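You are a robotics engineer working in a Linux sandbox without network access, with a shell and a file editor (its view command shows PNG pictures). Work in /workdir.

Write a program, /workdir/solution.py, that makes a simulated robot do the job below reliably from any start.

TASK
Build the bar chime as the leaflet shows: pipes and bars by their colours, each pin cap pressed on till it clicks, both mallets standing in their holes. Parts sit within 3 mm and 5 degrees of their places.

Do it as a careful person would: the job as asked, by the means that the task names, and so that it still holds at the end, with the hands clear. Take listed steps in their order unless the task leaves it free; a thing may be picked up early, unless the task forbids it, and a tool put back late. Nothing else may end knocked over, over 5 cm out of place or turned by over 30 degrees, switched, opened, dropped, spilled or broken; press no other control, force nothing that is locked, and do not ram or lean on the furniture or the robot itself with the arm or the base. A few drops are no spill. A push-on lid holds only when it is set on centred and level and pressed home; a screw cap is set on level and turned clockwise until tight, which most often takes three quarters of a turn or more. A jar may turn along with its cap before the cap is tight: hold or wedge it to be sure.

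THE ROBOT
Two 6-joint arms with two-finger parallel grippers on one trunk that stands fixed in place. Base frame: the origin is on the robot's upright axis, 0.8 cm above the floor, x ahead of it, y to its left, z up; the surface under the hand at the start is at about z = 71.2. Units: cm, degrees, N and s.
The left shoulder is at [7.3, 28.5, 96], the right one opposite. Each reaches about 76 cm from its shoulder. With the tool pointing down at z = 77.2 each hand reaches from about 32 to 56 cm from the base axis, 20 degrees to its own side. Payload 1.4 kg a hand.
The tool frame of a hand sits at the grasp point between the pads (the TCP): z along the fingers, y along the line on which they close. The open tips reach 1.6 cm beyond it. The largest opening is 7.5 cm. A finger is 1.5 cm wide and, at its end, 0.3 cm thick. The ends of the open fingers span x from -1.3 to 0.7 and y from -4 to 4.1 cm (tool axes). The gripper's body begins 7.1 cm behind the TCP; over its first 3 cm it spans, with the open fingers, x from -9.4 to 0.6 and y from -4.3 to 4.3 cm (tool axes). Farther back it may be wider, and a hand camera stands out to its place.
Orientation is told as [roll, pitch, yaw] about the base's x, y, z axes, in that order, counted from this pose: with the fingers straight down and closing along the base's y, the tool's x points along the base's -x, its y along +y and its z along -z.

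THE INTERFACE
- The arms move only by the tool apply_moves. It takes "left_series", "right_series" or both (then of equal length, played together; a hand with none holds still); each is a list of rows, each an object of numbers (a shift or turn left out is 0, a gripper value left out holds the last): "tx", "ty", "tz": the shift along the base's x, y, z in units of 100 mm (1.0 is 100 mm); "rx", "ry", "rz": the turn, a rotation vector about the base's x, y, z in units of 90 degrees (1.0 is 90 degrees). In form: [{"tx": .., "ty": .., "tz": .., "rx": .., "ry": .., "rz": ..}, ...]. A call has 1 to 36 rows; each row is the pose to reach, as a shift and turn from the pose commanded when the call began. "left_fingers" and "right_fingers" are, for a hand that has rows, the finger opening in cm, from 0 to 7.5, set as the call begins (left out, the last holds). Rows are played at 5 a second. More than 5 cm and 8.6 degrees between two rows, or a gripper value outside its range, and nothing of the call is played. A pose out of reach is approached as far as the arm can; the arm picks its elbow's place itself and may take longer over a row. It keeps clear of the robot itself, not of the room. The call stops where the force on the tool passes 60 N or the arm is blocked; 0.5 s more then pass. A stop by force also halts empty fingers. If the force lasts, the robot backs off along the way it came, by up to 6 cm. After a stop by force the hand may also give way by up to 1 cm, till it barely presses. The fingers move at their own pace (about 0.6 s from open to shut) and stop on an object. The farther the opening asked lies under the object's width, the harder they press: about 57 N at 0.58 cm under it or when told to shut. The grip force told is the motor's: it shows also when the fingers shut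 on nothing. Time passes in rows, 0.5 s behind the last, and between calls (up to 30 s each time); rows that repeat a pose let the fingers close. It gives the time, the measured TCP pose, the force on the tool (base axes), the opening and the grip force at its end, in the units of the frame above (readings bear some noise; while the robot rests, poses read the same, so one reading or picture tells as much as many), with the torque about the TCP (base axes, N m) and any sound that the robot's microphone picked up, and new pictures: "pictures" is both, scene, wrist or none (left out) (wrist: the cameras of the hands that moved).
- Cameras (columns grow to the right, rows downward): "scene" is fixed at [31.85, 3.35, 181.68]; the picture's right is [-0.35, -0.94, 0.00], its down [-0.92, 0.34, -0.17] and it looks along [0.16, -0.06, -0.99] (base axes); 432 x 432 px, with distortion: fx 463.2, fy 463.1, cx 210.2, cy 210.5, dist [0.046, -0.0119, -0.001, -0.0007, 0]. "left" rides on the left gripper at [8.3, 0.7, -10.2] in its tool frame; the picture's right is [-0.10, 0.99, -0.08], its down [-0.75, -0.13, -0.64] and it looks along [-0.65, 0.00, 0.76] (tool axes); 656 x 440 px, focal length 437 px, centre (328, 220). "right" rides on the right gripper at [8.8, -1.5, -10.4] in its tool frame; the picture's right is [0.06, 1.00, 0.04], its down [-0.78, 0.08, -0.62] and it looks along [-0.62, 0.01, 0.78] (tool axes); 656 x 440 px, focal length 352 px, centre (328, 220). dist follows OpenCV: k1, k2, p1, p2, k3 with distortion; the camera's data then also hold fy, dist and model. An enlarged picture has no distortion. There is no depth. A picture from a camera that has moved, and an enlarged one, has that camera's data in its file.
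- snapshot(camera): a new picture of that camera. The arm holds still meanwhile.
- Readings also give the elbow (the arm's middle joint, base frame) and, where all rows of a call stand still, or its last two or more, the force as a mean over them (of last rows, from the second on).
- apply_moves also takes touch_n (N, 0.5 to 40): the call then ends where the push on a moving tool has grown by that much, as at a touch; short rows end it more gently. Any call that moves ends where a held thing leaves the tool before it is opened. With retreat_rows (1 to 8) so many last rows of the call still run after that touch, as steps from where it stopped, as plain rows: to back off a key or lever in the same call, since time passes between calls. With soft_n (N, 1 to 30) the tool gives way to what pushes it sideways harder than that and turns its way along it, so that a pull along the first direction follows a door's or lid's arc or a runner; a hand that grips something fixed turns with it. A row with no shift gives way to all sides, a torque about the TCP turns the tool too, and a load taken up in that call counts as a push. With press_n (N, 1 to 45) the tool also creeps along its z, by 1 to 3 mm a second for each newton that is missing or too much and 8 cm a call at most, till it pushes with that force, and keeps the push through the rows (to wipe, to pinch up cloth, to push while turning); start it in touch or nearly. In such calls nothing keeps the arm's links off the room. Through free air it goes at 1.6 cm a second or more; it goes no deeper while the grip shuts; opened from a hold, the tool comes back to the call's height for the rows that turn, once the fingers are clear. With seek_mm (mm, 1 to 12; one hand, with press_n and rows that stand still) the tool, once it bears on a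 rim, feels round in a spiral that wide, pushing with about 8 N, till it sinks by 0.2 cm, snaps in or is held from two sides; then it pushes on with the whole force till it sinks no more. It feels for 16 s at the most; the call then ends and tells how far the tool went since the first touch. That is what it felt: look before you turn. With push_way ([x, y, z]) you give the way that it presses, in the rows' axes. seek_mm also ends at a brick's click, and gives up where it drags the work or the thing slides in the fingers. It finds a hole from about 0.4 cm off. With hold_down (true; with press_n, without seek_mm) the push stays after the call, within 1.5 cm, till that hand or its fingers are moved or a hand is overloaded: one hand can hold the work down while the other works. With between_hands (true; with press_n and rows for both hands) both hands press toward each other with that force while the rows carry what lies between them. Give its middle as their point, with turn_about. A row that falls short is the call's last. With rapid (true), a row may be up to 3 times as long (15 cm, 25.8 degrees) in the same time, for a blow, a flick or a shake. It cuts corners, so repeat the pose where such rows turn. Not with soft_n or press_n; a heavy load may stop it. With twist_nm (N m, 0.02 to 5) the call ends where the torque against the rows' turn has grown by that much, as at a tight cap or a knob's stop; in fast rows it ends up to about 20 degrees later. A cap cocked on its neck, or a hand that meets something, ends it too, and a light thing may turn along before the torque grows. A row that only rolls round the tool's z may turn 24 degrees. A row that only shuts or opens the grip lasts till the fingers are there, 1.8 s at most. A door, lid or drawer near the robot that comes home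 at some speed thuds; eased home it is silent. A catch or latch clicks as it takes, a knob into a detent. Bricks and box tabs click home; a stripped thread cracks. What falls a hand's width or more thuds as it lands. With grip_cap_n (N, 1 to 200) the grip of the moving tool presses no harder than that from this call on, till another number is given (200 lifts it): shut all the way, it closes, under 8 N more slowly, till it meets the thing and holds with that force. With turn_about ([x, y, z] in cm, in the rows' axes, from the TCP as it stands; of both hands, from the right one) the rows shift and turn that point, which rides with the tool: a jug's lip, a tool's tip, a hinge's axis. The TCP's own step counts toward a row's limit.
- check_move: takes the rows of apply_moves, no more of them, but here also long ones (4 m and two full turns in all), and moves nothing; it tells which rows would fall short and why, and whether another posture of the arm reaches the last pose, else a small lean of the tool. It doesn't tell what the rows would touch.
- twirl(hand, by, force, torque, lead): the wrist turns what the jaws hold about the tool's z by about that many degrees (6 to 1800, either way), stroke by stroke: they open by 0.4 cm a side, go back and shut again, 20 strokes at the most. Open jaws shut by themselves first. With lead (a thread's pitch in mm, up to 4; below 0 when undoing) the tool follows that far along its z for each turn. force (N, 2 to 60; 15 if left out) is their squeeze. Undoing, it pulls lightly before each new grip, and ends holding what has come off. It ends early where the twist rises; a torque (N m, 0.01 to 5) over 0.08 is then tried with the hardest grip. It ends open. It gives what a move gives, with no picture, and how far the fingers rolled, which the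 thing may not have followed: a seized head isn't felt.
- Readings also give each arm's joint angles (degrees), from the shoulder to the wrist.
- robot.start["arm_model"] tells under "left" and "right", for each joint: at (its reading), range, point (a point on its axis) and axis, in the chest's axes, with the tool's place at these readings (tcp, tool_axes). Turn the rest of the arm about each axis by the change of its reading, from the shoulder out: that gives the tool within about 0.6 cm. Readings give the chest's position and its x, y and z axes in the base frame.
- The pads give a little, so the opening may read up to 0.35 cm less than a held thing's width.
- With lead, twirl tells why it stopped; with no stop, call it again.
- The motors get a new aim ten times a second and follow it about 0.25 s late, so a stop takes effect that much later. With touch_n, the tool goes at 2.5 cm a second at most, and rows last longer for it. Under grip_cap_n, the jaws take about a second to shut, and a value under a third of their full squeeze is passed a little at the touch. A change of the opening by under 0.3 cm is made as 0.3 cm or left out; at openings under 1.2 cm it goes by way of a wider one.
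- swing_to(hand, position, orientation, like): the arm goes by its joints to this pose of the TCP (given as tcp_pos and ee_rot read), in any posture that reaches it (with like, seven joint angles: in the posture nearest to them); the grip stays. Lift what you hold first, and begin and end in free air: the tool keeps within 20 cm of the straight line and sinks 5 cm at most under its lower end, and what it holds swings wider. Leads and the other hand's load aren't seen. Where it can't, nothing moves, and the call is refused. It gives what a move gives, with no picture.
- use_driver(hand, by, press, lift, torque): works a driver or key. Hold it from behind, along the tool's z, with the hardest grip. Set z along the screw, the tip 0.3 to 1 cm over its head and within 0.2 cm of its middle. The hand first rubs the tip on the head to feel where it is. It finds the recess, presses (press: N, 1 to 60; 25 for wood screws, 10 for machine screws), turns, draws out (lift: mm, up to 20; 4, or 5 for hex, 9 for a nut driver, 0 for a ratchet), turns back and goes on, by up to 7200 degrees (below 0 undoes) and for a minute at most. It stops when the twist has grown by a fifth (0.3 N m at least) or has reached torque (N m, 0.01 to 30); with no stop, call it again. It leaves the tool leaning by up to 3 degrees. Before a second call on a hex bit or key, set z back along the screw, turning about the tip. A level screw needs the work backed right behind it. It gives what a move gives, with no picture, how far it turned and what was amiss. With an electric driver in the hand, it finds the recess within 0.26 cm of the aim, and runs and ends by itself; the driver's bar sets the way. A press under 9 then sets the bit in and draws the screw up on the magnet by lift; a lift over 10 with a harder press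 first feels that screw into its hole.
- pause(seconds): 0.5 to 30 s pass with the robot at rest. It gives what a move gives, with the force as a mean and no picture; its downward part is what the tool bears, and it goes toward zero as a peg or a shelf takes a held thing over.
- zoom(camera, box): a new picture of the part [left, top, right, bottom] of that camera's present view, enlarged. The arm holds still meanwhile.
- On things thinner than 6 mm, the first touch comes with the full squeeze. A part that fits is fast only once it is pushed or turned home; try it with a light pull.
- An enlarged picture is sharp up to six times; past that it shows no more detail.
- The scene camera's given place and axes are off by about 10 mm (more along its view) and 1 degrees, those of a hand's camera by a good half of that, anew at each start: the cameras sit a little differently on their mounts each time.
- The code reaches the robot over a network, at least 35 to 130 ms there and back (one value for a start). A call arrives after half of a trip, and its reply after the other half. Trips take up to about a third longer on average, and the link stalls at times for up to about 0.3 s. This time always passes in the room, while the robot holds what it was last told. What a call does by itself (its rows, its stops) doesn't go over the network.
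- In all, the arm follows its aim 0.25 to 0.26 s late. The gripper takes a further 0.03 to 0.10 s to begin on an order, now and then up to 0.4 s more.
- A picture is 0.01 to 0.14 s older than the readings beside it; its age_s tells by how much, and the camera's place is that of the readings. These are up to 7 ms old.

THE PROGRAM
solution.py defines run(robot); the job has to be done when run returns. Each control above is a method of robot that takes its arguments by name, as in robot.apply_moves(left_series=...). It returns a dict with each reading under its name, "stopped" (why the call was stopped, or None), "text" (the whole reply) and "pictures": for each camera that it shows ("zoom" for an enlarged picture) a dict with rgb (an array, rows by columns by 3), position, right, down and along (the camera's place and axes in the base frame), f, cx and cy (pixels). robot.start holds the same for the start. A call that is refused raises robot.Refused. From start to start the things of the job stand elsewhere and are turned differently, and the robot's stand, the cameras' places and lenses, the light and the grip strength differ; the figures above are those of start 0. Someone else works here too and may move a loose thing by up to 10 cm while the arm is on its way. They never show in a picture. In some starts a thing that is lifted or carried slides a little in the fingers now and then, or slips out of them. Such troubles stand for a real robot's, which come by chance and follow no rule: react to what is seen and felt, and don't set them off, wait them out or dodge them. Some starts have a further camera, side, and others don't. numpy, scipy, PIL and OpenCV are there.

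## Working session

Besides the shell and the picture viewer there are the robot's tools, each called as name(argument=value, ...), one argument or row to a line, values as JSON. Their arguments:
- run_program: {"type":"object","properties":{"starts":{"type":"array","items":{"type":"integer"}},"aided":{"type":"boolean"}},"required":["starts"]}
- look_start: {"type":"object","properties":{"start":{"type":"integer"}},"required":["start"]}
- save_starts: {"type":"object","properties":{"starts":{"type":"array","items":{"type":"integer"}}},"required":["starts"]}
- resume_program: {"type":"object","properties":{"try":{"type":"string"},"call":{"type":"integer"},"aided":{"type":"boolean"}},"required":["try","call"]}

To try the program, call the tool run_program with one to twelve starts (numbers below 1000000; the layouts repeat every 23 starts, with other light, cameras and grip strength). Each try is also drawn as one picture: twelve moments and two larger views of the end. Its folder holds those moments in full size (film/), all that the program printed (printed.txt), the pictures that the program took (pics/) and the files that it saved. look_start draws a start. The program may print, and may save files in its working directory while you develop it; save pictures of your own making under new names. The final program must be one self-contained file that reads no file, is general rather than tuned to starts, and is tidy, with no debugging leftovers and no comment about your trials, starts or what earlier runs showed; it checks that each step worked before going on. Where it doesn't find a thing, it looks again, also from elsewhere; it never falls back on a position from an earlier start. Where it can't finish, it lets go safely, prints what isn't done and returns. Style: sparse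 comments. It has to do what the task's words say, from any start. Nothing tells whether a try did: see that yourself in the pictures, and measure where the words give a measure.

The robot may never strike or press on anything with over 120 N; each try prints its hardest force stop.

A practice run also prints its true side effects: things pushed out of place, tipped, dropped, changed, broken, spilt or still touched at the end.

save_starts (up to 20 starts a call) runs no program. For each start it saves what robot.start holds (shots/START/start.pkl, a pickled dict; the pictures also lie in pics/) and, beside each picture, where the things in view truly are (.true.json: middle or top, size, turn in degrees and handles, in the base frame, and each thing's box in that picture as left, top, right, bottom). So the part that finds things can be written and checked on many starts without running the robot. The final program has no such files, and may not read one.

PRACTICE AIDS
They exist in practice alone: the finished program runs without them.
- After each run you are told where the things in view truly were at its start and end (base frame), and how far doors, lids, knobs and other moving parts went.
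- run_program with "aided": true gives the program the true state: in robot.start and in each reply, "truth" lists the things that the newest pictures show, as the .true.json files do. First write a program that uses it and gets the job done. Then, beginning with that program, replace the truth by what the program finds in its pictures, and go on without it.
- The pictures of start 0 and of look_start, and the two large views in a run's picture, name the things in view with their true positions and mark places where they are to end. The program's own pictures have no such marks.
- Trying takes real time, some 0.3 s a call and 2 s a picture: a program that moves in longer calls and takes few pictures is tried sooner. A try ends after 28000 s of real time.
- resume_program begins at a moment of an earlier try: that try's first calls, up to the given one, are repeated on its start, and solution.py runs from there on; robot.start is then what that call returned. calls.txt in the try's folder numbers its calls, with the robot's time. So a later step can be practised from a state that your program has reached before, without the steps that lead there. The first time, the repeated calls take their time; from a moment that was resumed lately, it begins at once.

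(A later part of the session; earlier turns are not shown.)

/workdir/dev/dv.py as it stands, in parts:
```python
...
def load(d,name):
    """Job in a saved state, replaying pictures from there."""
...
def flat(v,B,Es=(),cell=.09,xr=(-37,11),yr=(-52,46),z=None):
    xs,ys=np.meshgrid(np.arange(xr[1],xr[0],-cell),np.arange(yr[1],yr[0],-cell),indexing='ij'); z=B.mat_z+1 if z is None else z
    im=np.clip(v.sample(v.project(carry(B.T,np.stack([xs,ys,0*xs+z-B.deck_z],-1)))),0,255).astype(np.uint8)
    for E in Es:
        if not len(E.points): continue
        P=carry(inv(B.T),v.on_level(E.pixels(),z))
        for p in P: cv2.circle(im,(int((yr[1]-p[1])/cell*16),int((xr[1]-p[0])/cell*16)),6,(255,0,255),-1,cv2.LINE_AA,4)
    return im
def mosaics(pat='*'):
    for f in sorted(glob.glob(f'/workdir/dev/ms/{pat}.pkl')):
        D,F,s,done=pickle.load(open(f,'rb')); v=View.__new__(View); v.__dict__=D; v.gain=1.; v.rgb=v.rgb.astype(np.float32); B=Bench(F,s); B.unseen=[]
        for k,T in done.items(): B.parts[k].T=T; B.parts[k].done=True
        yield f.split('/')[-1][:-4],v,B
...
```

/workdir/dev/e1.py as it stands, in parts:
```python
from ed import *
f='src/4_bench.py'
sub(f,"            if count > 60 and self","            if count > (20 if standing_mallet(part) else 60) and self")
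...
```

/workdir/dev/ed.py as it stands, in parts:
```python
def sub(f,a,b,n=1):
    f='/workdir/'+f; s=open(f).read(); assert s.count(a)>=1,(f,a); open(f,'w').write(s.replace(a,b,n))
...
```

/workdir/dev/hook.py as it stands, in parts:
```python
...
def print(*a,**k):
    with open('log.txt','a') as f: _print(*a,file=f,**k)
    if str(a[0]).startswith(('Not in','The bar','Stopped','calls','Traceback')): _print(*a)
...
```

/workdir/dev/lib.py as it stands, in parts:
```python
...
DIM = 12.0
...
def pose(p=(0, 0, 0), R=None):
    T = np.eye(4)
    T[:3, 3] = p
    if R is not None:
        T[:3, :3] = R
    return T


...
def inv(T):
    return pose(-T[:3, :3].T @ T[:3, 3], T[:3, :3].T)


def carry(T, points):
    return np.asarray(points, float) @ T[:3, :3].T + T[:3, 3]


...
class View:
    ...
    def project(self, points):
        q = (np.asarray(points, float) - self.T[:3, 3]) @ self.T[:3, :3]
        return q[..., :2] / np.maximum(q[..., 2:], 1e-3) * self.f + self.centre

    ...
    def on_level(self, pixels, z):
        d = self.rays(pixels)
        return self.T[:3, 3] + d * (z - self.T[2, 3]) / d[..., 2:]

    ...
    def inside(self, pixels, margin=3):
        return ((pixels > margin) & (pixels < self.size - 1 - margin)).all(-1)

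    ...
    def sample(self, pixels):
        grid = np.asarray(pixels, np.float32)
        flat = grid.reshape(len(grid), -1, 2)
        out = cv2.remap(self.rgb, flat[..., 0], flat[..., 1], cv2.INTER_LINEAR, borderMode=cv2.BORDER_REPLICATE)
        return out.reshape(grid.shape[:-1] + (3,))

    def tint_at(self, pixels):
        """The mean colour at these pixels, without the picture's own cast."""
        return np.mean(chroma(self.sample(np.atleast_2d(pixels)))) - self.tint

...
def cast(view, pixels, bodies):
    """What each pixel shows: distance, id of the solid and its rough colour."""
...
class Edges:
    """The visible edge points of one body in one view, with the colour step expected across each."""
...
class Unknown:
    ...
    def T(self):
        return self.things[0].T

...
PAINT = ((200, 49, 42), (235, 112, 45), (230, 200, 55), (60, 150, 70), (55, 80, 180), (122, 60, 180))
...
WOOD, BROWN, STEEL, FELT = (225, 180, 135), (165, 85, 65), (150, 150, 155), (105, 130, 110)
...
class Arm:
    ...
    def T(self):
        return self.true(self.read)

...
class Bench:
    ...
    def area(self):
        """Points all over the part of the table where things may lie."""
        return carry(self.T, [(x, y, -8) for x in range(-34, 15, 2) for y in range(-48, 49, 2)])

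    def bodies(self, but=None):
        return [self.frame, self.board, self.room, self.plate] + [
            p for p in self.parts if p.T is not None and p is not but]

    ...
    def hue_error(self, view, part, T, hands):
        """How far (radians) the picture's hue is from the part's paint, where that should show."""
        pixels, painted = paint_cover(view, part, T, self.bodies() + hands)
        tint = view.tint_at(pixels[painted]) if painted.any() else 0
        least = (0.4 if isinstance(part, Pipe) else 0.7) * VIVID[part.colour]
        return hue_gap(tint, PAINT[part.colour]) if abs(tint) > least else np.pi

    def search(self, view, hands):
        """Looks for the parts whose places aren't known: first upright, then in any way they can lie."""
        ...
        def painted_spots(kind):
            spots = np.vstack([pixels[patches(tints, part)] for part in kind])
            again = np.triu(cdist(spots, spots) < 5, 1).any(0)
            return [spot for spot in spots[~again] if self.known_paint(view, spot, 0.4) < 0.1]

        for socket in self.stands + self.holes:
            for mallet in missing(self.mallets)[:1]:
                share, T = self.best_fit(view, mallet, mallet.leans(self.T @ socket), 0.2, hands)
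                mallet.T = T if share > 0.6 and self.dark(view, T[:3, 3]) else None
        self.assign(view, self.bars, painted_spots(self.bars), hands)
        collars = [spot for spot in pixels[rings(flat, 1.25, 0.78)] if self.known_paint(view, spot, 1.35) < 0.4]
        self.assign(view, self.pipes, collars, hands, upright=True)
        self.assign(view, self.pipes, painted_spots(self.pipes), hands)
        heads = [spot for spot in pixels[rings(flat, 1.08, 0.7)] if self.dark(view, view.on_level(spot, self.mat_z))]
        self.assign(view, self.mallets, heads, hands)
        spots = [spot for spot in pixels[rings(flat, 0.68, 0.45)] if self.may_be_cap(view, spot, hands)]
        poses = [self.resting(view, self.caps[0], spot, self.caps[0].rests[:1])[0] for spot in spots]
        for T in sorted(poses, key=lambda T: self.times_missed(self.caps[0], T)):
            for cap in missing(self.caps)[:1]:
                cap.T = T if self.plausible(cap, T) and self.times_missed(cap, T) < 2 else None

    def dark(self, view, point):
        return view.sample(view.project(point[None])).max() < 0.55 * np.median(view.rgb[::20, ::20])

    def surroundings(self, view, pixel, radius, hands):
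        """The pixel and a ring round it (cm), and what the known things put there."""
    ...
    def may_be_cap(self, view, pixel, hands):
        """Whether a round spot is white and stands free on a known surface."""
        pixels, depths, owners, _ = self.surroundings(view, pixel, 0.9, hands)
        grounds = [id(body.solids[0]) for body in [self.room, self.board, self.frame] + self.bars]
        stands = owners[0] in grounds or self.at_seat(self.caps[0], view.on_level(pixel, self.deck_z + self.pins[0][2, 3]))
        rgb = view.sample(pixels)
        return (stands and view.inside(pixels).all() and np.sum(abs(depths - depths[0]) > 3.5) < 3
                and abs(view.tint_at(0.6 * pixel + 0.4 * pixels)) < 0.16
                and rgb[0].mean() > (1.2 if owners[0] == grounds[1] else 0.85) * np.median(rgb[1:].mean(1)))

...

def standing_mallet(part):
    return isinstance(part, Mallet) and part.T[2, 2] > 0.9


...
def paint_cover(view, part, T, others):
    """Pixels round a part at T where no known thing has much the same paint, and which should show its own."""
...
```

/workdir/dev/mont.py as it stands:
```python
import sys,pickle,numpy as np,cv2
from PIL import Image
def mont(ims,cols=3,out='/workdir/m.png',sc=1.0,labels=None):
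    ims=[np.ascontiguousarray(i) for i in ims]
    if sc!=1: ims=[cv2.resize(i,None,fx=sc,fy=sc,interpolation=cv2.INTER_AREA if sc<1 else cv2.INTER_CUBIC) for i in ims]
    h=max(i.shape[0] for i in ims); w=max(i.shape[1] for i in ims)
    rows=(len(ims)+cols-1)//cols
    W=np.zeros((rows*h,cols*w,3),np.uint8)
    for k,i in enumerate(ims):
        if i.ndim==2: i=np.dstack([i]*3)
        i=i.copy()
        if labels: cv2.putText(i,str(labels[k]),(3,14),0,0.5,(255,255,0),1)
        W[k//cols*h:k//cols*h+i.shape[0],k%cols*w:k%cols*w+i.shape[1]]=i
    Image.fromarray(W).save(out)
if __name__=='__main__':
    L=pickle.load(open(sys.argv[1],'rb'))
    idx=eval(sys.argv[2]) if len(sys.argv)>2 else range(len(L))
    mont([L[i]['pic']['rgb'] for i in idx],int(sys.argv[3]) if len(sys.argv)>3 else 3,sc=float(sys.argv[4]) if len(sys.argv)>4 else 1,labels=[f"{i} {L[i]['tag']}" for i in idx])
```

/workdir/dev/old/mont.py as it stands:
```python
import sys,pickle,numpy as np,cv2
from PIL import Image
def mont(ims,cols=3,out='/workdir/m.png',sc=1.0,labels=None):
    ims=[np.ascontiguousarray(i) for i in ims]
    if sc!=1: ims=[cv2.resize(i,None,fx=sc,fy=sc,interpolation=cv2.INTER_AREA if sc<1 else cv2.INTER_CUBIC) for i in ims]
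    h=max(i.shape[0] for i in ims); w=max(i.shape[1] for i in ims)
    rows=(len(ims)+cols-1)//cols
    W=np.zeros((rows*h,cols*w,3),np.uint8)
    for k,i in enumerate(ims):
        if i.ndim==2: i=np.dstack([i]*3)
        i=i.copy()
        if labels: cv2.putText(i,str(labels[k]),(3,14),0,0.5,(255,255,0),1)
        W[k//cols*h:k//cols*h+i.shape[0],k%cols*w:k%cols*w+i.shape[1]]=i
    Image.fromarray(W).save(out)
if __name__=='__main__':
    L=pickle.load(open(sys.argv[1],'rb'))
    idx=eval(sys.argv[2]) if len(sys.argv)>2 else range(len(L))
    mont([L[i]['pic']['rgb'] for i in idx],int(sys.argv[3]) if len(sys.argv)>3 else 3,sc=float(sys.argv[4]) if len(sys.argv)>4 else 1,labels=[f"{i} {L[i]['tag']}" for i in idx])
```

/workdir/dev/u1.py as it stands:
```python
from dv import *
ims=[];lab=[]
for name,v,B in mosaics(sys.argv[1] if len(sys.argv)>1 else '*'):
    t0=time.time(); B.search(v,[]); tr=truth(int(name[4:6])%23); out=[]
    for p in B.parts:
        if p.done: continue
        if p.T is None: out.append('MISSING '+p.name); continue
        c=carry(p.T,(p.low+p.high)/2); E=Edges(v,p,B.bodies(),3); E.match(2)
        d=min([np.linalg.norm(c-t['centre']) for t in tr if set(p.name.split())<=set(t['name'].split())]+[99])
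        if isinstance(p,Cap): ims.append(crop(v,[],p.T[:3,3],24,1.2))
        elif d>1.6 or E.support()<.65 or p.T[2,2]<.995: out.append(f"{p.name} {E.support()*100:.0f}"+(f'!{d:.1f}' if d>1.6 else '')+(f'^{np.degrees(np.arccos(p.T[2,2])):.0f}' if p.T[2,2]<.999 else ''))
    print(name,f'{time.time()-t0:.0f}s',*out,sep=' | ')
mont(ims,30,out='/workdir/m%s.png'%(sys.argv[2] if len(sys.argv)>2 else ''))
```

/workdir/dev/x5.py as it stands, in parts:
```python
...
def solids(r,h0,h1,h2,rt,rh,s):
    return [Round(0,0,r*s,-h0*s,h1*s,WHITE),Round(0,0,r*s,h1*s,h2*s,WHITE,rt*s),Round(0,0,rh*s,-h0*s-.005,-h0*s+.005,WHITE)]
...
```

View /workdir/m.png

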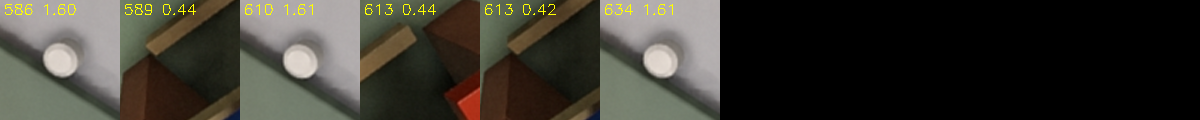

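```bash
cd /workdir/dev && python - <<'EOF'
from ed import *
sub('src/4_bench.py','''    def dark(self, view, point):
        return view.sample(view.project(point[None])).max() < 0.55 * np.median(view.rgb[::20, ::20])

''','')
sub('src/4_bench.py','''def standing_mallet(part):''','''def dark(view, pixel):
    return view.sample(pixel[None]).max() < 0.55 * np.median(view.rgb[::20, ::20])


def standing_mallet(part):''')
sub('src/4_bench.py','self.dark(view, T[:3, 3])','dark(view, view.project(T[:3, 3]))')
sub('src/4_bench.py','self.dark(view, view.on_level(spot, self.mat_z))','dark(view, spot)')
sub('src/4_bench.py','''                and abs(view.tint_at(0.6 * pixel + 0.4 * pixels)) < 0.16
''','''                and abs(view.tint_at(0.6 * pixel + 0.4 * pixels)) < 0.16 and not dark(view, pixel)
''')
EOF
cat ../src/*.py > lib.py; export OMP_NUM_THREADS=1; (python u1.py '032_*' a > ua.txt 2>&1; python u1.py '02[58]_*_0[56]*' b > ub.txt 2>&1) & python p2.py "range(12)" > p2.txt 2>&1; wait; cut -c1-200 ua.txt ub.txt; cut -c1-420 p2.txt
```

```text
032_29_063 | 10s | red pipe 92!1.8 | orange pipe 89!1.9 | yellow pipe 93!2.2 | green pipe 82!2.2 | blue pipe 92!2.3 | purple pipe 63!1.8 | red bar 94!2.8 | orange bar 100!3.2 | yellow bar 78!2.6 | gre
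032_29_211 | 8s | red bar 93!2.8 | orange bar 100!3.2 | yellow bar 77!2.6 | green bar 94!3.0 | blue bar 69!2.0 | purple bar 94!1.9 | mallet 96!2.5 | mallet 97!2.2
032_29_441 | 1s | mallet 96!2.5 | mallet 98!2.2
032_29_645 | 1s | mallet 96!2.5 | mallet 96!2.5
032_31_058 | 10s | red pipe 49 | orange pipe 84!1.7 | green pipe 64!1.6 | blue pipe 53 | purple pipe 45 | mallet 96!1.7 | mallet 95!1.8
032_31_206 | 9s | mallet 97!1.7 | mallet 94!1.8
032_31_350 | 1s | mallet 97!1.7 | mallet 94!1.8
032_31_547 | 1s | mallet 96!1.8 | mallet 95!1.8
032_33_063 | 9s | blue bar 49
032_33_216 | 6s | blue bar 58
032_33_284 | 3s | blue bar 53
032_33_396 | 1s
032_33_544 | 1s
032_33_589 | 1s
032_34_057 | 9s | red pipe 59 | orange pipe 65 | green pipe 53 | blue pipe 43 | purple pipe 39
032_34_202 | 5s
032_34_376 | 1s
032_34_585 | 1s
032_47_058 | 10s | red pipe 87!33.7 | orange pipe 90!34.7 | yellow pipe 93!18.9 | green pipe 77!26.9 | blue pipe 82!29.9 | purple pipe 68!20.4 | red bar 70!19.7 | orange bar 100!27.6 | yellow bar 70!1
032_47_094 | 12s | orange pipe 91!34.7 | yellow pipe 93!18.9 | green pipe 79!26.9 | blue pipe 80!29.9 | purple pipe 74!20.4 | red bar 70!19.7 | orange bar 100!27.7 | yellow bar 70!15.9 | green bar 91!
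032_47_239 | 7s | red bar 70!19.7 | orange bar 100!27.6 | yellow bar 71!15.9 | green bar 94!23.6 | blue bar 75!9.8 | purple bar 72!6.0 | mallet 96!29.6 | mallet 96!27.9^3
032_49_062 | 10s
032_49_211 | 8s
032_49_359 | 1s
032_49_505 | 1s
025_06_058 | 8s | red pipe 85!1.8 | orange pipe 85!1.8 | yellow pipe 86!2.1 | green pipe 88!2.1 | blue pipe 89!2.2 | purple pipe 77!1.8 | red bar 94!2.7 | orange bar 96!3.0 | yellow bar 93!2.6 | green
025_08_058 | 8s | orange pipe 72!1.9 | green pipe 66!1.8 | purple pipe 62!1.7 | mallet 95!1.8 | mallet 92!1.9
025_10_063 | 10s
025_11_060 | 8s | red pipe 56 | green pipe 56 | blue pipe 57
025_24_057 | 8s | yellow pipe 58 | green pipe 58 | purple pipe 37
025_26_058 | 7s | red pipe 61 | orange pipe 52 | yellow pipe 61 | green pipe 58 | blue pipe 62 | purple pipe 57 | green bar 41
028_23_062 | 9s
028_25_061 | 10s
028_27_057 | 9s | red pipe 57 | green pipe 37 | purple pipe 41
028_28_058 | 8s | red pipe 85!7.9 | yellow pipe 80!9.2 | green pipe 60 | blue pipe 47!4.9
028_30_063 | 8s | red pipe 83!1.6 | yellow pipe 88!2.7 | green pipe 90!1.6
028_32_060 | 9s | purple pipe 61 | MISSING yellow bar
0 r52(0.9) l39(0.9) r45(1.0) r39(1.0) r39(0.9) r32(0.9) | l10s-2(0.9) l25s2(0.8) l25s-2(0.8) l39s2(0.8) r32s-2(0.9) r32s-2(0.9) | r32(1.0) r25(0.9) r32(0.9) r25(0.9) l32(0.9) l18(0.9) | r50(0.6) l70(0.8) 1488 15
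1 l45(0.8) r52(0.8) r52(0.9) l39(1.0) r39(0.9) r32(1.0) | l18s-2(1.0) l18s-2(1.0) l18s-2(0.9) l25s-2(0.8) r39s2(0.8) r32s-2(1.0) | l18(1.0) r25(0.9) l32(0.9) r25(0.9) l10(0.9) l0(0.8) | r50(0.7) l60(0.5) 1641 15
2 r0>l32(0.9) l45(0.9) r45(0.9) r39(0.9) r32(0.9) r32(0.9) | l25s-2(1.0) l25s-2(0.9) l32s-2(1.0) l32s-2(1.0) r32s-2(0.9) r25s-2(0.9) | l25(0.8) r25(1.0) l32(1.0) r18(0.9) l18(0.9) l18(0.8) | r50(0.7) l60(0.4) 1650 19
3 l52(0.9) l52(0.9) l25(1.0) l25(0.9) r52(1.0) l32(0.9) | l10s-2(1.0) l18s-2(1.0) l18s-2(0.9) l18s-2(0.8) l25s-2(0.8) l39s2(0.8) | l18(0.8) l32(0.9) l25(0.9) r32(1.0) l10(0.8) l10b(0.8) | r60(0.7) l50(0.5) 1559 22
4 l52(0.9) l32(0.9) r45(0.9) l39(0.9) r39(0.9) r32(0.9) | l10s-2(1.0) l18s2(0.8) l18s-2(0.8) l32s2(0.8) l32s-2(0.8) r32s-2(0.9) | r32(1.0) r32(0.9) r32(0.9) r25(0.9) r39(0.8) l0(0.9) | r50(0.6) l60(0.5) 1505 15
5 r60(0.8) r52(0.9) r45(1.0) r45(0.9) r39(0.9) r32(0.9) | l10s-2(0.9) l25s2(0.8) l25s-2(0.8) l39s2(0.8) l39s-2(0.9) r32s-2(0.9) | r32(1.0) r25(0.9) r32(0.9) r25(0.9) l25(0.9) l18(0.9) | r60(0.5) r90(0.9) 1448 17
6 l10(0.9) l45(1.0) l18(0.9) l39(0.9) r60(0.8) l25(0.9) | l-12[5.0](0.7) l0s-2[1.0](0.8) l0s-3.5b[0.5](0.8) l0b[5.5](0.7) l0s-2(0.6) l10s-2(0.6) | l18(0.9) l32(0.9) l25(1.0) l39(0.9) l0(0.9) l0(0.9) | l60(0.8) l40(0.4) 1542 16
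7 l39(0.8) l25(0.9) l-12(0.8) l25(0.9) l18(0.9) l18(0.9) | l10s2(0.9) l10s2(0.9) l10s-2(0.9) l10s-2(0.9) l10s-2(0.9) l10s-2(0.8) | l0(0.9) l10(1.0) l0(0.8) l18(1.0) l0(0.9) l0(0.9) | l50(0.9) l40(0.9) 1541 20
8 l39(0.9) r52(0.9) l39(0.9) r39(0.9) l32(0.9) r32(1.0) | l18s-2(0.9) l18s-2(0.9) l18s-2(0.9) l25s-2(0.9) r32s-2(0.9) r32s-2(0.9) | l32(1.0) r25(1.0) r32(1.0) r25(1.0) l10(1.0) l0(0.8) | r50(0.6) l60(0.6) 1679 17
9 l45(0.9) l45(0.9) r52(0.8) l39(1.0) l25(0.9) l25(0.9) | l10s-2(0.9) l10s-2(0.9) l10s-2(0.9) l18s-2(0.9) r39s-2(1.0) l25s-2(0.9) | l18(1.0) l32(1.0) l25(1.0) r32(1.0) l0(0.9) l0(0.9) | r50(0.7) l50(0.6) 1629 19
10 l32(0.9) l45(0.9) l39(0.9) r45(0.9) l25(0.9) l25(1.0) | l10s-2(1.0) l10s-2(1.0) l10s-2(1.0) l18s-2(0.9) l18s-2(0.9) r32s-2(0.9) | l18(1.0) l32(0.9) l25(1.0) r25(1.0) l0(0.9) l0(0.8) | r50(0.7) l50(0.4) 1653 17
11 l39(0.8) l60(1.0) r52(0.9) l25(1.0) l45(0.9) r45(0.9) | l0s2(0.9) l-12s6[5.0]>l0b(0.8) l10s2(0.8) l-25s6[0.5](0.8) r39s-2(0.9) l32s-2(0.8) | l39(0.9) r39(0.9) r39(0.9) r39(0.9) l25(0.9) l10(1.0) | r60(0.6) l50(0.7) 1703 21
```

```bash
cd /workdir/dev; cat > y18.py <<'EOF'
from dv import *
for name,v,B in mosaics(sys.argv[1]):
    ob=B.best_fit
    def bf(view,part,g,reach,h):
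        r=ob(view,part,g,reach,h)
        if isinstance(part,Bar): print(part.name,carry(inv(B.T),g[0][:3,3]),round(r[0],2),None if r[1] is None else (carry(inv(B.T),r[1][:3,3]),round(B.hue_error(view,part,r[1],h),2)))
        return r
    B.best_fit=bf; B.search(v,[])
    mont([flat(v,B,[Edges(v,p,B.bodies(),3) for p in B.parts if p.T is not None and not p.done],cell=.07,xr=(-30,8),yr=(-12,48))],1)
EOF
python y18.py 028_32_060
```

```text
red bar [-13.21  25.29  -6.45] 0.77 (array([-13.16,  25.37,  -6.45]), np.float64(0.43))
orange bar [-13.21  25.29  -6.45] 0.49 (array([-12.73,  25.36,  -6.43]), np.float64(0.05))
orange bar [-13.21  36.26  -6.45] 0.94 (array([-13.18,  36.31,  -6.45]), np.float64(0.26))
orange bar [-7.35 -0.27 -6.45] 0.44 (array([-6.52, -2.65, -6.43]), 3.14)
orange bar [ -0.99 -24.46  -6.45] 0.31 (array([  2.73, -25.9 ,  -6.47]), 3.14)
yellow bar [-13.21  25.29  -6.45] 0.5 (array([-12.11,  25.4 ,  -6.54]), np.float64(0.44))
yellow bar [-13.21  36.26  -6.45] 0.6 (array([-12.69,  36.31,  -6.43]), np.float64(0.14))
yellow bar [-7.35 -0.27 -6.45] 0.43 (array([-6.52,  3.04, -6.42]), 3.14)
yellow bar [ -0.99 -24.46  -6.45] 0.34 (array([ -3.01, -29.89,  -6.37]), 3.14)
green bar [-13.33  22.42  -6.45] 0.57 (array([-15.26,  19.93,  -6.59]), np.float64(1.22))
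green bar [-13.21  30.78  -6.45] 0.84 (array([-13.17,  30.84,  -6.45]), np.float64(0.23))
blue bar [-13.71  -0.02  -6.45] 0.91 (array([-13.66,   0.02,  -6.45]), np.float64(0.05))
purple bar [-19.32  -0.02  -6.45] 0.9 (array([-19.32,   0.01,  -6.45]), np.float64(0.13))
```

View /workdir/m.png

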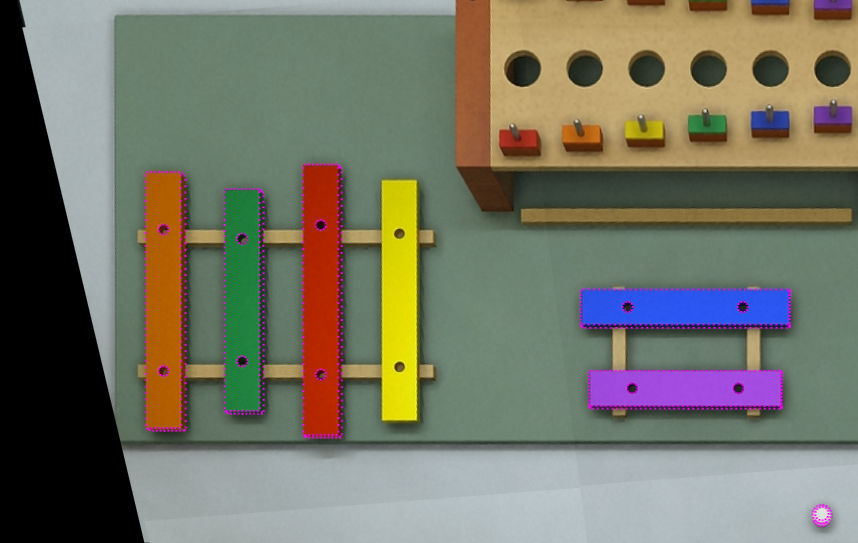

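```bash
cd /workdir/dev && grep SURVEY ../runs/028_start32/log.txt | cut -c1-330; sed -n 1,175p ../src/1_vis.py
```

```text
SURVEY 60 redp -7,-31,-1.0; orap -5,-25,-1.9; yelp -7,-36,-2.6; grep -15,-33,-3.5; blup -18,-26,-4.1; purp -18,-16,-4.9; redb -13,25,-6.5; orab -13,36,-6.5; yelb ?; greb -13,31,-6.4; blub -14,0,-6.4; purb -19,0,-6.5; pinc -21,-18,-6.8; pinc -21,-44,-8.1; pinc -28,-34,-8.1; pinc -25,-27,-8.1; pinc -28,-10,-8.1; pinc -23,-24,-8.1;
SURVEY 206 redb -13,25,-6.5; orab -13,36,-6.4; yelb ?; greb -13,31,-6.4; blub -14,0,-6.4; purb -19,0,-6.5; pinc -21,-18,-6.8; pinc -21,-44,-8.1; pinc -28,-34,-8.1; pinc -25,-27,-8.1; pinc -28,-10,-8.1; pinc -23,-24,-8.1; malm -1,-23,8.2; malm -1,-33,8.2
SURVEY 262 yelb -13,20,-6.5; greb -13,31,-6.4; blub -14,0,-6.4; purb -19,0,-6.5; pinc -21,-18,-6.8; pinc -21,-44,-8.1; pinc -28,-34,-8.1; pinc -25,-27,-8.1; pinc -28,-10,-8.1; pinc -23,-24,-8.1; malm -1,-23,8.2; malm -1,-33,8.2
SURVEY 364 pinc -21,-18,-6.8; pinc -21,-44,-8.1; pinc -28,-34,-8.1; pinc -25,-27,-8.1; pinc -28,-10,-8.1; pinc -23,-24,-8.1; malm -1,-23,8.2; malm -1,-33,8.2
SURVEY 519 malm -1,-24,8.2; malm -1,-32,8.2
SURVEY 590 malm 5,-13,13.1
import functools
import itertools
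from collections import namedtuple
from contextlib import suppress

import cv2
import numpy as np
from scipy.linalg import block_diag
from scipy.optimize import least_squares, linear_sum_assignment
from scipy.sparse.csgraph import dijkstra
from scipy.spatial import ConvexHull
from scipy.spatial.distance import cdist
from scipy.spatial.transform import Rotation

UP = np.array([0.0, 0.0, 1.0])
BACKDROP = (170, 170, 175)
DIM = 12.0


# ---------------------------------------------------------------- geometry

def unit(v):
    v = np.asarray(v, float)
    return v / np.maximum(np.linalg.norm(v, axis=-1, keepdims=True), 1e-12)


def pose(p=(0, 0, 0), R=None):
    T = np.eye(4)
    T[:3, 3] = p
    if R is not None:
        T[:3, :3] = R
    return T


def turn(rotvec_deg):
    return Rotation.from_rotvec(np.array(rotvec_deg, float), degrees=True).as_matrix()


def rotvec(R):
    return Rotation.from_matrix(np.array(R[:3, :3])).as_rotvec(degrees=True)


def inv(T):
    return pose(-T[:3, :3].T @ T[:3, 3], T[:3, :3].T)


def carry(T, points):
    return np.asarray(points, float) @ T[:3, :3].T + T[:3, 3]


def nudged(T, step):
    """T shifted by step[:3] (cm) and turned about its own origin by step[3:] (degrees)."""
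    return pose(T[:3, 3] + step[:3], turn(step[3:]) @ T[:3, :3])


def offset(A, B):
    """The step that nudges B onto A."""
    return np.r_[A[:3, 3] - B[:3, 3], rotvec(A[:3, :3] @ B[:3, :3].T)]


def raised(T, height):
    lifted = T.copy()
    lifted[..., 2, 3] += height
    return lifted


def swing(a, b):
    """The smallest turn (a rotation vector in degrees) from direction a to direction b."""
    axis = np.cross(a, b)
    return unit(axis + [1e-9, 0, 0]) * np.degrees(np.arctan2(np.linalg.norm(axis), np.dot(a, b)))


def spun(T, angle):
    return T @ pose(R=turn((0, 0, angle)))


# ---------------------------------------------------------------- pictures

class View:
    """A picture with its camera; T is the camera's pose (right, down, along)."""

    def __init__(self, picture):
        self.rgb = np.asarray(picture["rgb"], np.float32)
        u, _, v = np.linalg.svd(np.array([picture[k] for k in ("right", "down", "along")], float).T)
        self.told = pose(picture["position"], u @ v)
        self.T = self.told
        self.f = float(picture["f"])
        self.centre = np.array([picture["cx"], picture["cy"]], float) - 0.5
        self.size = np.array(self.rgb.shape[1::-1])
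        self.tint, self.gain = 0j, 1.0
        if picture.get("dist") is not None:
            lens = np.array([[self.f, 0, self.centre[0]], [0, self.f, self.centre[1]], [0, 0, 1]])
            raw = lens.copy()
            raw[1, 1] = picture.get("fy", self.f)
            self.rgb = cv2.undistort(self.rgb, raw, np.array(picture["dist"], float), None, lens)

    def project(self, points):
        q = (np.asarray(points, float) - self.T[:3, 3]) @ self.T[:3, :3]
        return q[..., :2] / np.maximum(q[..., 2:], 1e-3) * self.f + self.centre

    def rays(self, pixels):
        x = (np.asarray(pixels, float) - self.centre) / self.f
        return unit(np.concatenate([x, np.ones_like(x[..., :1])], -1) @ self.T[:3, :3].T)

    def on_level(self, pixels, z):
        d = self.rays(pixels)
        return self.T[:3, 3] + d * (z - self.T[2, 3]) / d[..., 2:]

    def shifted(self, T, shift):
        """T moved so that it shows so many pixels farther on, on its level rather than up or down."""
        eye, ray, weights = self.T[:3, 3], self.rays(self.project(T[:3, 3]) + shift), np.array([1, 1, 10])
        return pose(eye + ray * ((T[:3, 3] - eye) @ (weights * ray)) / (ray @ (weights * ray)), T[:3, :3])

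    def inside(self, pixels, margin=3):
        return ((pixels > margin) & (pixels < self.size - 1 - margin)).all(-1)

    def slope(self, corner, cells, shrink):
        """The direction of the colour change in a shrunk window of the picture (3 along x, 3 along y)."""
        window = cv2.warpAffine(self.rgb, np.c_[np.eye(2), -corner], tuple(cells * shrink),
                                flags=cv2.INTER_NEAREST, borderMode=cv2.BORDER_REPLICATE)
        small = np.log(cv2.GaussianBlur(cv2.resize(window, tuple(cells), interpolation=cv2.INTER_AREA), (0, 0), 0.8) + DIM)
        g = np.concatenate([cv2.Sobel(small, -1, 1, 0), cv2.Sobel(small, -1, 0, 1)], 2) / 8
        return g / (np.linalg.norm(g, axis=2, keepdims=True) + 0.04)

    def scale(self, point):
        """Pixels per cm at this point."""
        return self.f / max((point - self.T[:3, 3]) @ self.T[:3, 2], 1.0)

    def sample(self, pixels):
        grid = np.asarray(pixels, np.float32)
        flat = grid.reshape(len(grid), -1, 2)
        out = cv2.remap(self.rgb, flat[..., 0], flat[..., 1], cv2.INTER_LINEAR, borderMode=cv2.BORDER_REPLICATE)
        return out.reshape(grid.shape[:-1] + (3,))

    def tint_at(self, pixels):
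        """The mean colour at these pixels, without the picture's own cast."""
        return np.mean(chroma(self.sample(np.atleast_2d(pixels)))) - self.tint

    def sharpen(self, tiles):
        """Enlarges the picture and lays enlarged tiles into it, matched to its colours."""
        gain = tiles[0].f / self.f
        coarse = cv2.resize(self.rgb, None, fx=gain, fy=gain, interpolation=cv2.INTER_LINEAR)
        self.rgb, self.f, self.centre = coarse.copy(), tiles[0].f, (self.centre + 0.5) * gain - 0.5
        self.size = np.array(coarse.shape[1::-1])
        for tile in tiles:
            k = self.f / tile.f
            laid = cv2.warpAffine(np.dstack([tile.rgb, np.ones_like(tile.rgb[..., 0])]),
                                  np.c_[k * np.eye(2), self.centre - k * tile.centre], tuple(self.size))
            covered = laid[..., 3] > 0.99
            fine = laid[covered, :3]
            self.rgb[covered] = fine * np.median((coarse[covered] + 1) / (fine + 1), axis=0)


def chroma(rgb):
    """Colour without brightness, as a complex number whose angle is the hue."""
    return np.log(np.asarray(rgb, np.float32) + DIM) @ (np.exp(2j * np.pi * np.arange(3) / 3) / 1.225)


def hue_gap(tint, rgb):
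    return np.abs(np.angle(tint * np.conj(chroma(rgb))))


def grain(rgb, floor):
    """The way the edges run at each pixel, as a complex number with twice the angle of their normal."""
    light = np.log(cv2.GaussianBlur(rgb, (0, 0), 0.7) + DIM)
    slope = (cv2.Sobel(light, -1, 1, 0) + 1j * cv2.Sobel(light, -1, 0, 1)) / 8
    return np.mean(slope ** 2, axis=2) / (np.mean(abs(slope) ** 2, axis=2) + floor ** 2)


# ---------------------------------------------------------------- shapes

class Solid:
    """A convex shape in its body's axes, held as planes for ray casting."""

    rounding = 0.0
```

```bash
cd /workdir/dev && cat > y19.py <<'EOF'
from dv import *
seen=set(); D=[]
for tag,v,B in mosaics():
    if tag[4:6] in seen or any(p.done for p in B.parts): continue
    seen.add(tag[4:6])
    if len(seen)%2!=int(sys.argv[1]): continue
    B.search(v,[])
    if B.bars[2].T is None: B.bars[2].T=B.T@pose((-13.2,19.9,-6.45))
    some=v.project(B.area()); tb=some[v.inside(some)&(cast(v,some,B.bodies())[1]==id(B.room.solids[0]))]; W=np.median(v.sample(tb),axis=0)
    C=[]
    for p in B.bars+B.pipes:
        px,pa=paint_cover(v,p,p.T,B.bodies(p)); C.append(v.sample(px[pa]))
    D.append((tag,W,C))
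pickle.dump(D,open(f'hue{sys.argv[1]}.pkl','wb'))
EOF
export OMP_NUM_THREADS=1; python y19.py 0 & python y19.py 1; wait; cat > y20.py <<'EOF'
from dv import *
D=pickle.load(open('hue0.pkl','rb'))+pickle.load(open('hue1.pkl','rb')); print(len(D))
U=np.exp(2j*np.pi*np.arange(3)/3)/1.225
for k in (0,.25,.5,1,3):
    def ch(rgb):
        rgb=np.asarray(rgb,float); return (1+k)*np.log(rgb+DIM+k*(rgb.mean(-1,keepdims=True)+DIM))@U
    Z=np.array([[ch(c).mean()-ch(W) for c in C] for t,W,C in D]); ref=ch(PAINT+PAINT); A=np.angle(Z/ref)
    print('k',k,'ref',np.angle(ref[:6]),abs(ref[:6]),'wood,brown,felt',np.angle(ch([WOOD,BROWN,FELT])),abs(ch([WOOD,BROWN,FELT])));print('  mean',A.mean(0));print('  sd  ',A.std(0));print('  min ',A.min(0));print('  max ',A.max(0));print('  mag ',abs(Z).min(0))
EOF
python y20.py
```

```text
Traceback (most recent call last):
  File "/workdir/dev/y19.py", line 12, in <module>
    px,pa=paint_cover(v,p,p.T,B.bodies(p)); C.append(v.sample(px[pa]))
          ~~~~~~~~~~~^^^^^^^^^^^^^^^^^^^^^
  File "/workdir/dev/lib.py", line 1256, in paint_cover
    box = view.project(carry(T, solid.corners + 0.5 * unit(solid.corners)))
                       ~~~~~^^^^^^^^^^^^^^^^^^^^^^^^^^^^^^^^^^^^^^^^^^^^^^
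  File "/workdir/dev/lib.py", line 48, in carry
    return np.asarray(points, float) @ T[:3, :3].T + T[:3, 3]
                                       ~^^^^^^^^
TypeError: 'NoneType' object is not subscriptable
Traceback (most recent call last):
  File "/workdir/dev/y20.py", line 2, in <module>
    D=pickle.load(open('hue0.pkl','rb'))+pickle.load(open('hue1.pkl','rb')); print(len(D))
                                                     ~~~~^^^^^^^^^^^^^^^^^
FileNotFoundError: [Errno 2] No such file or directory: 'hue1.pkl'
```

```bash
cd /workdir; wc -l src/*.py; cat build.sh
```

```text
   504 src/1_vis.py
   216 src/2_kit.py
   253 src/3_arm.py
   318 src/4_bench.py
   219 src/5_plan.py
   260 src/6_eyes.py
   226 src/7_job.py
  1996 total
#!/bin/sh
cd /workdir; cat src/*.py "$@" > solution.py
```

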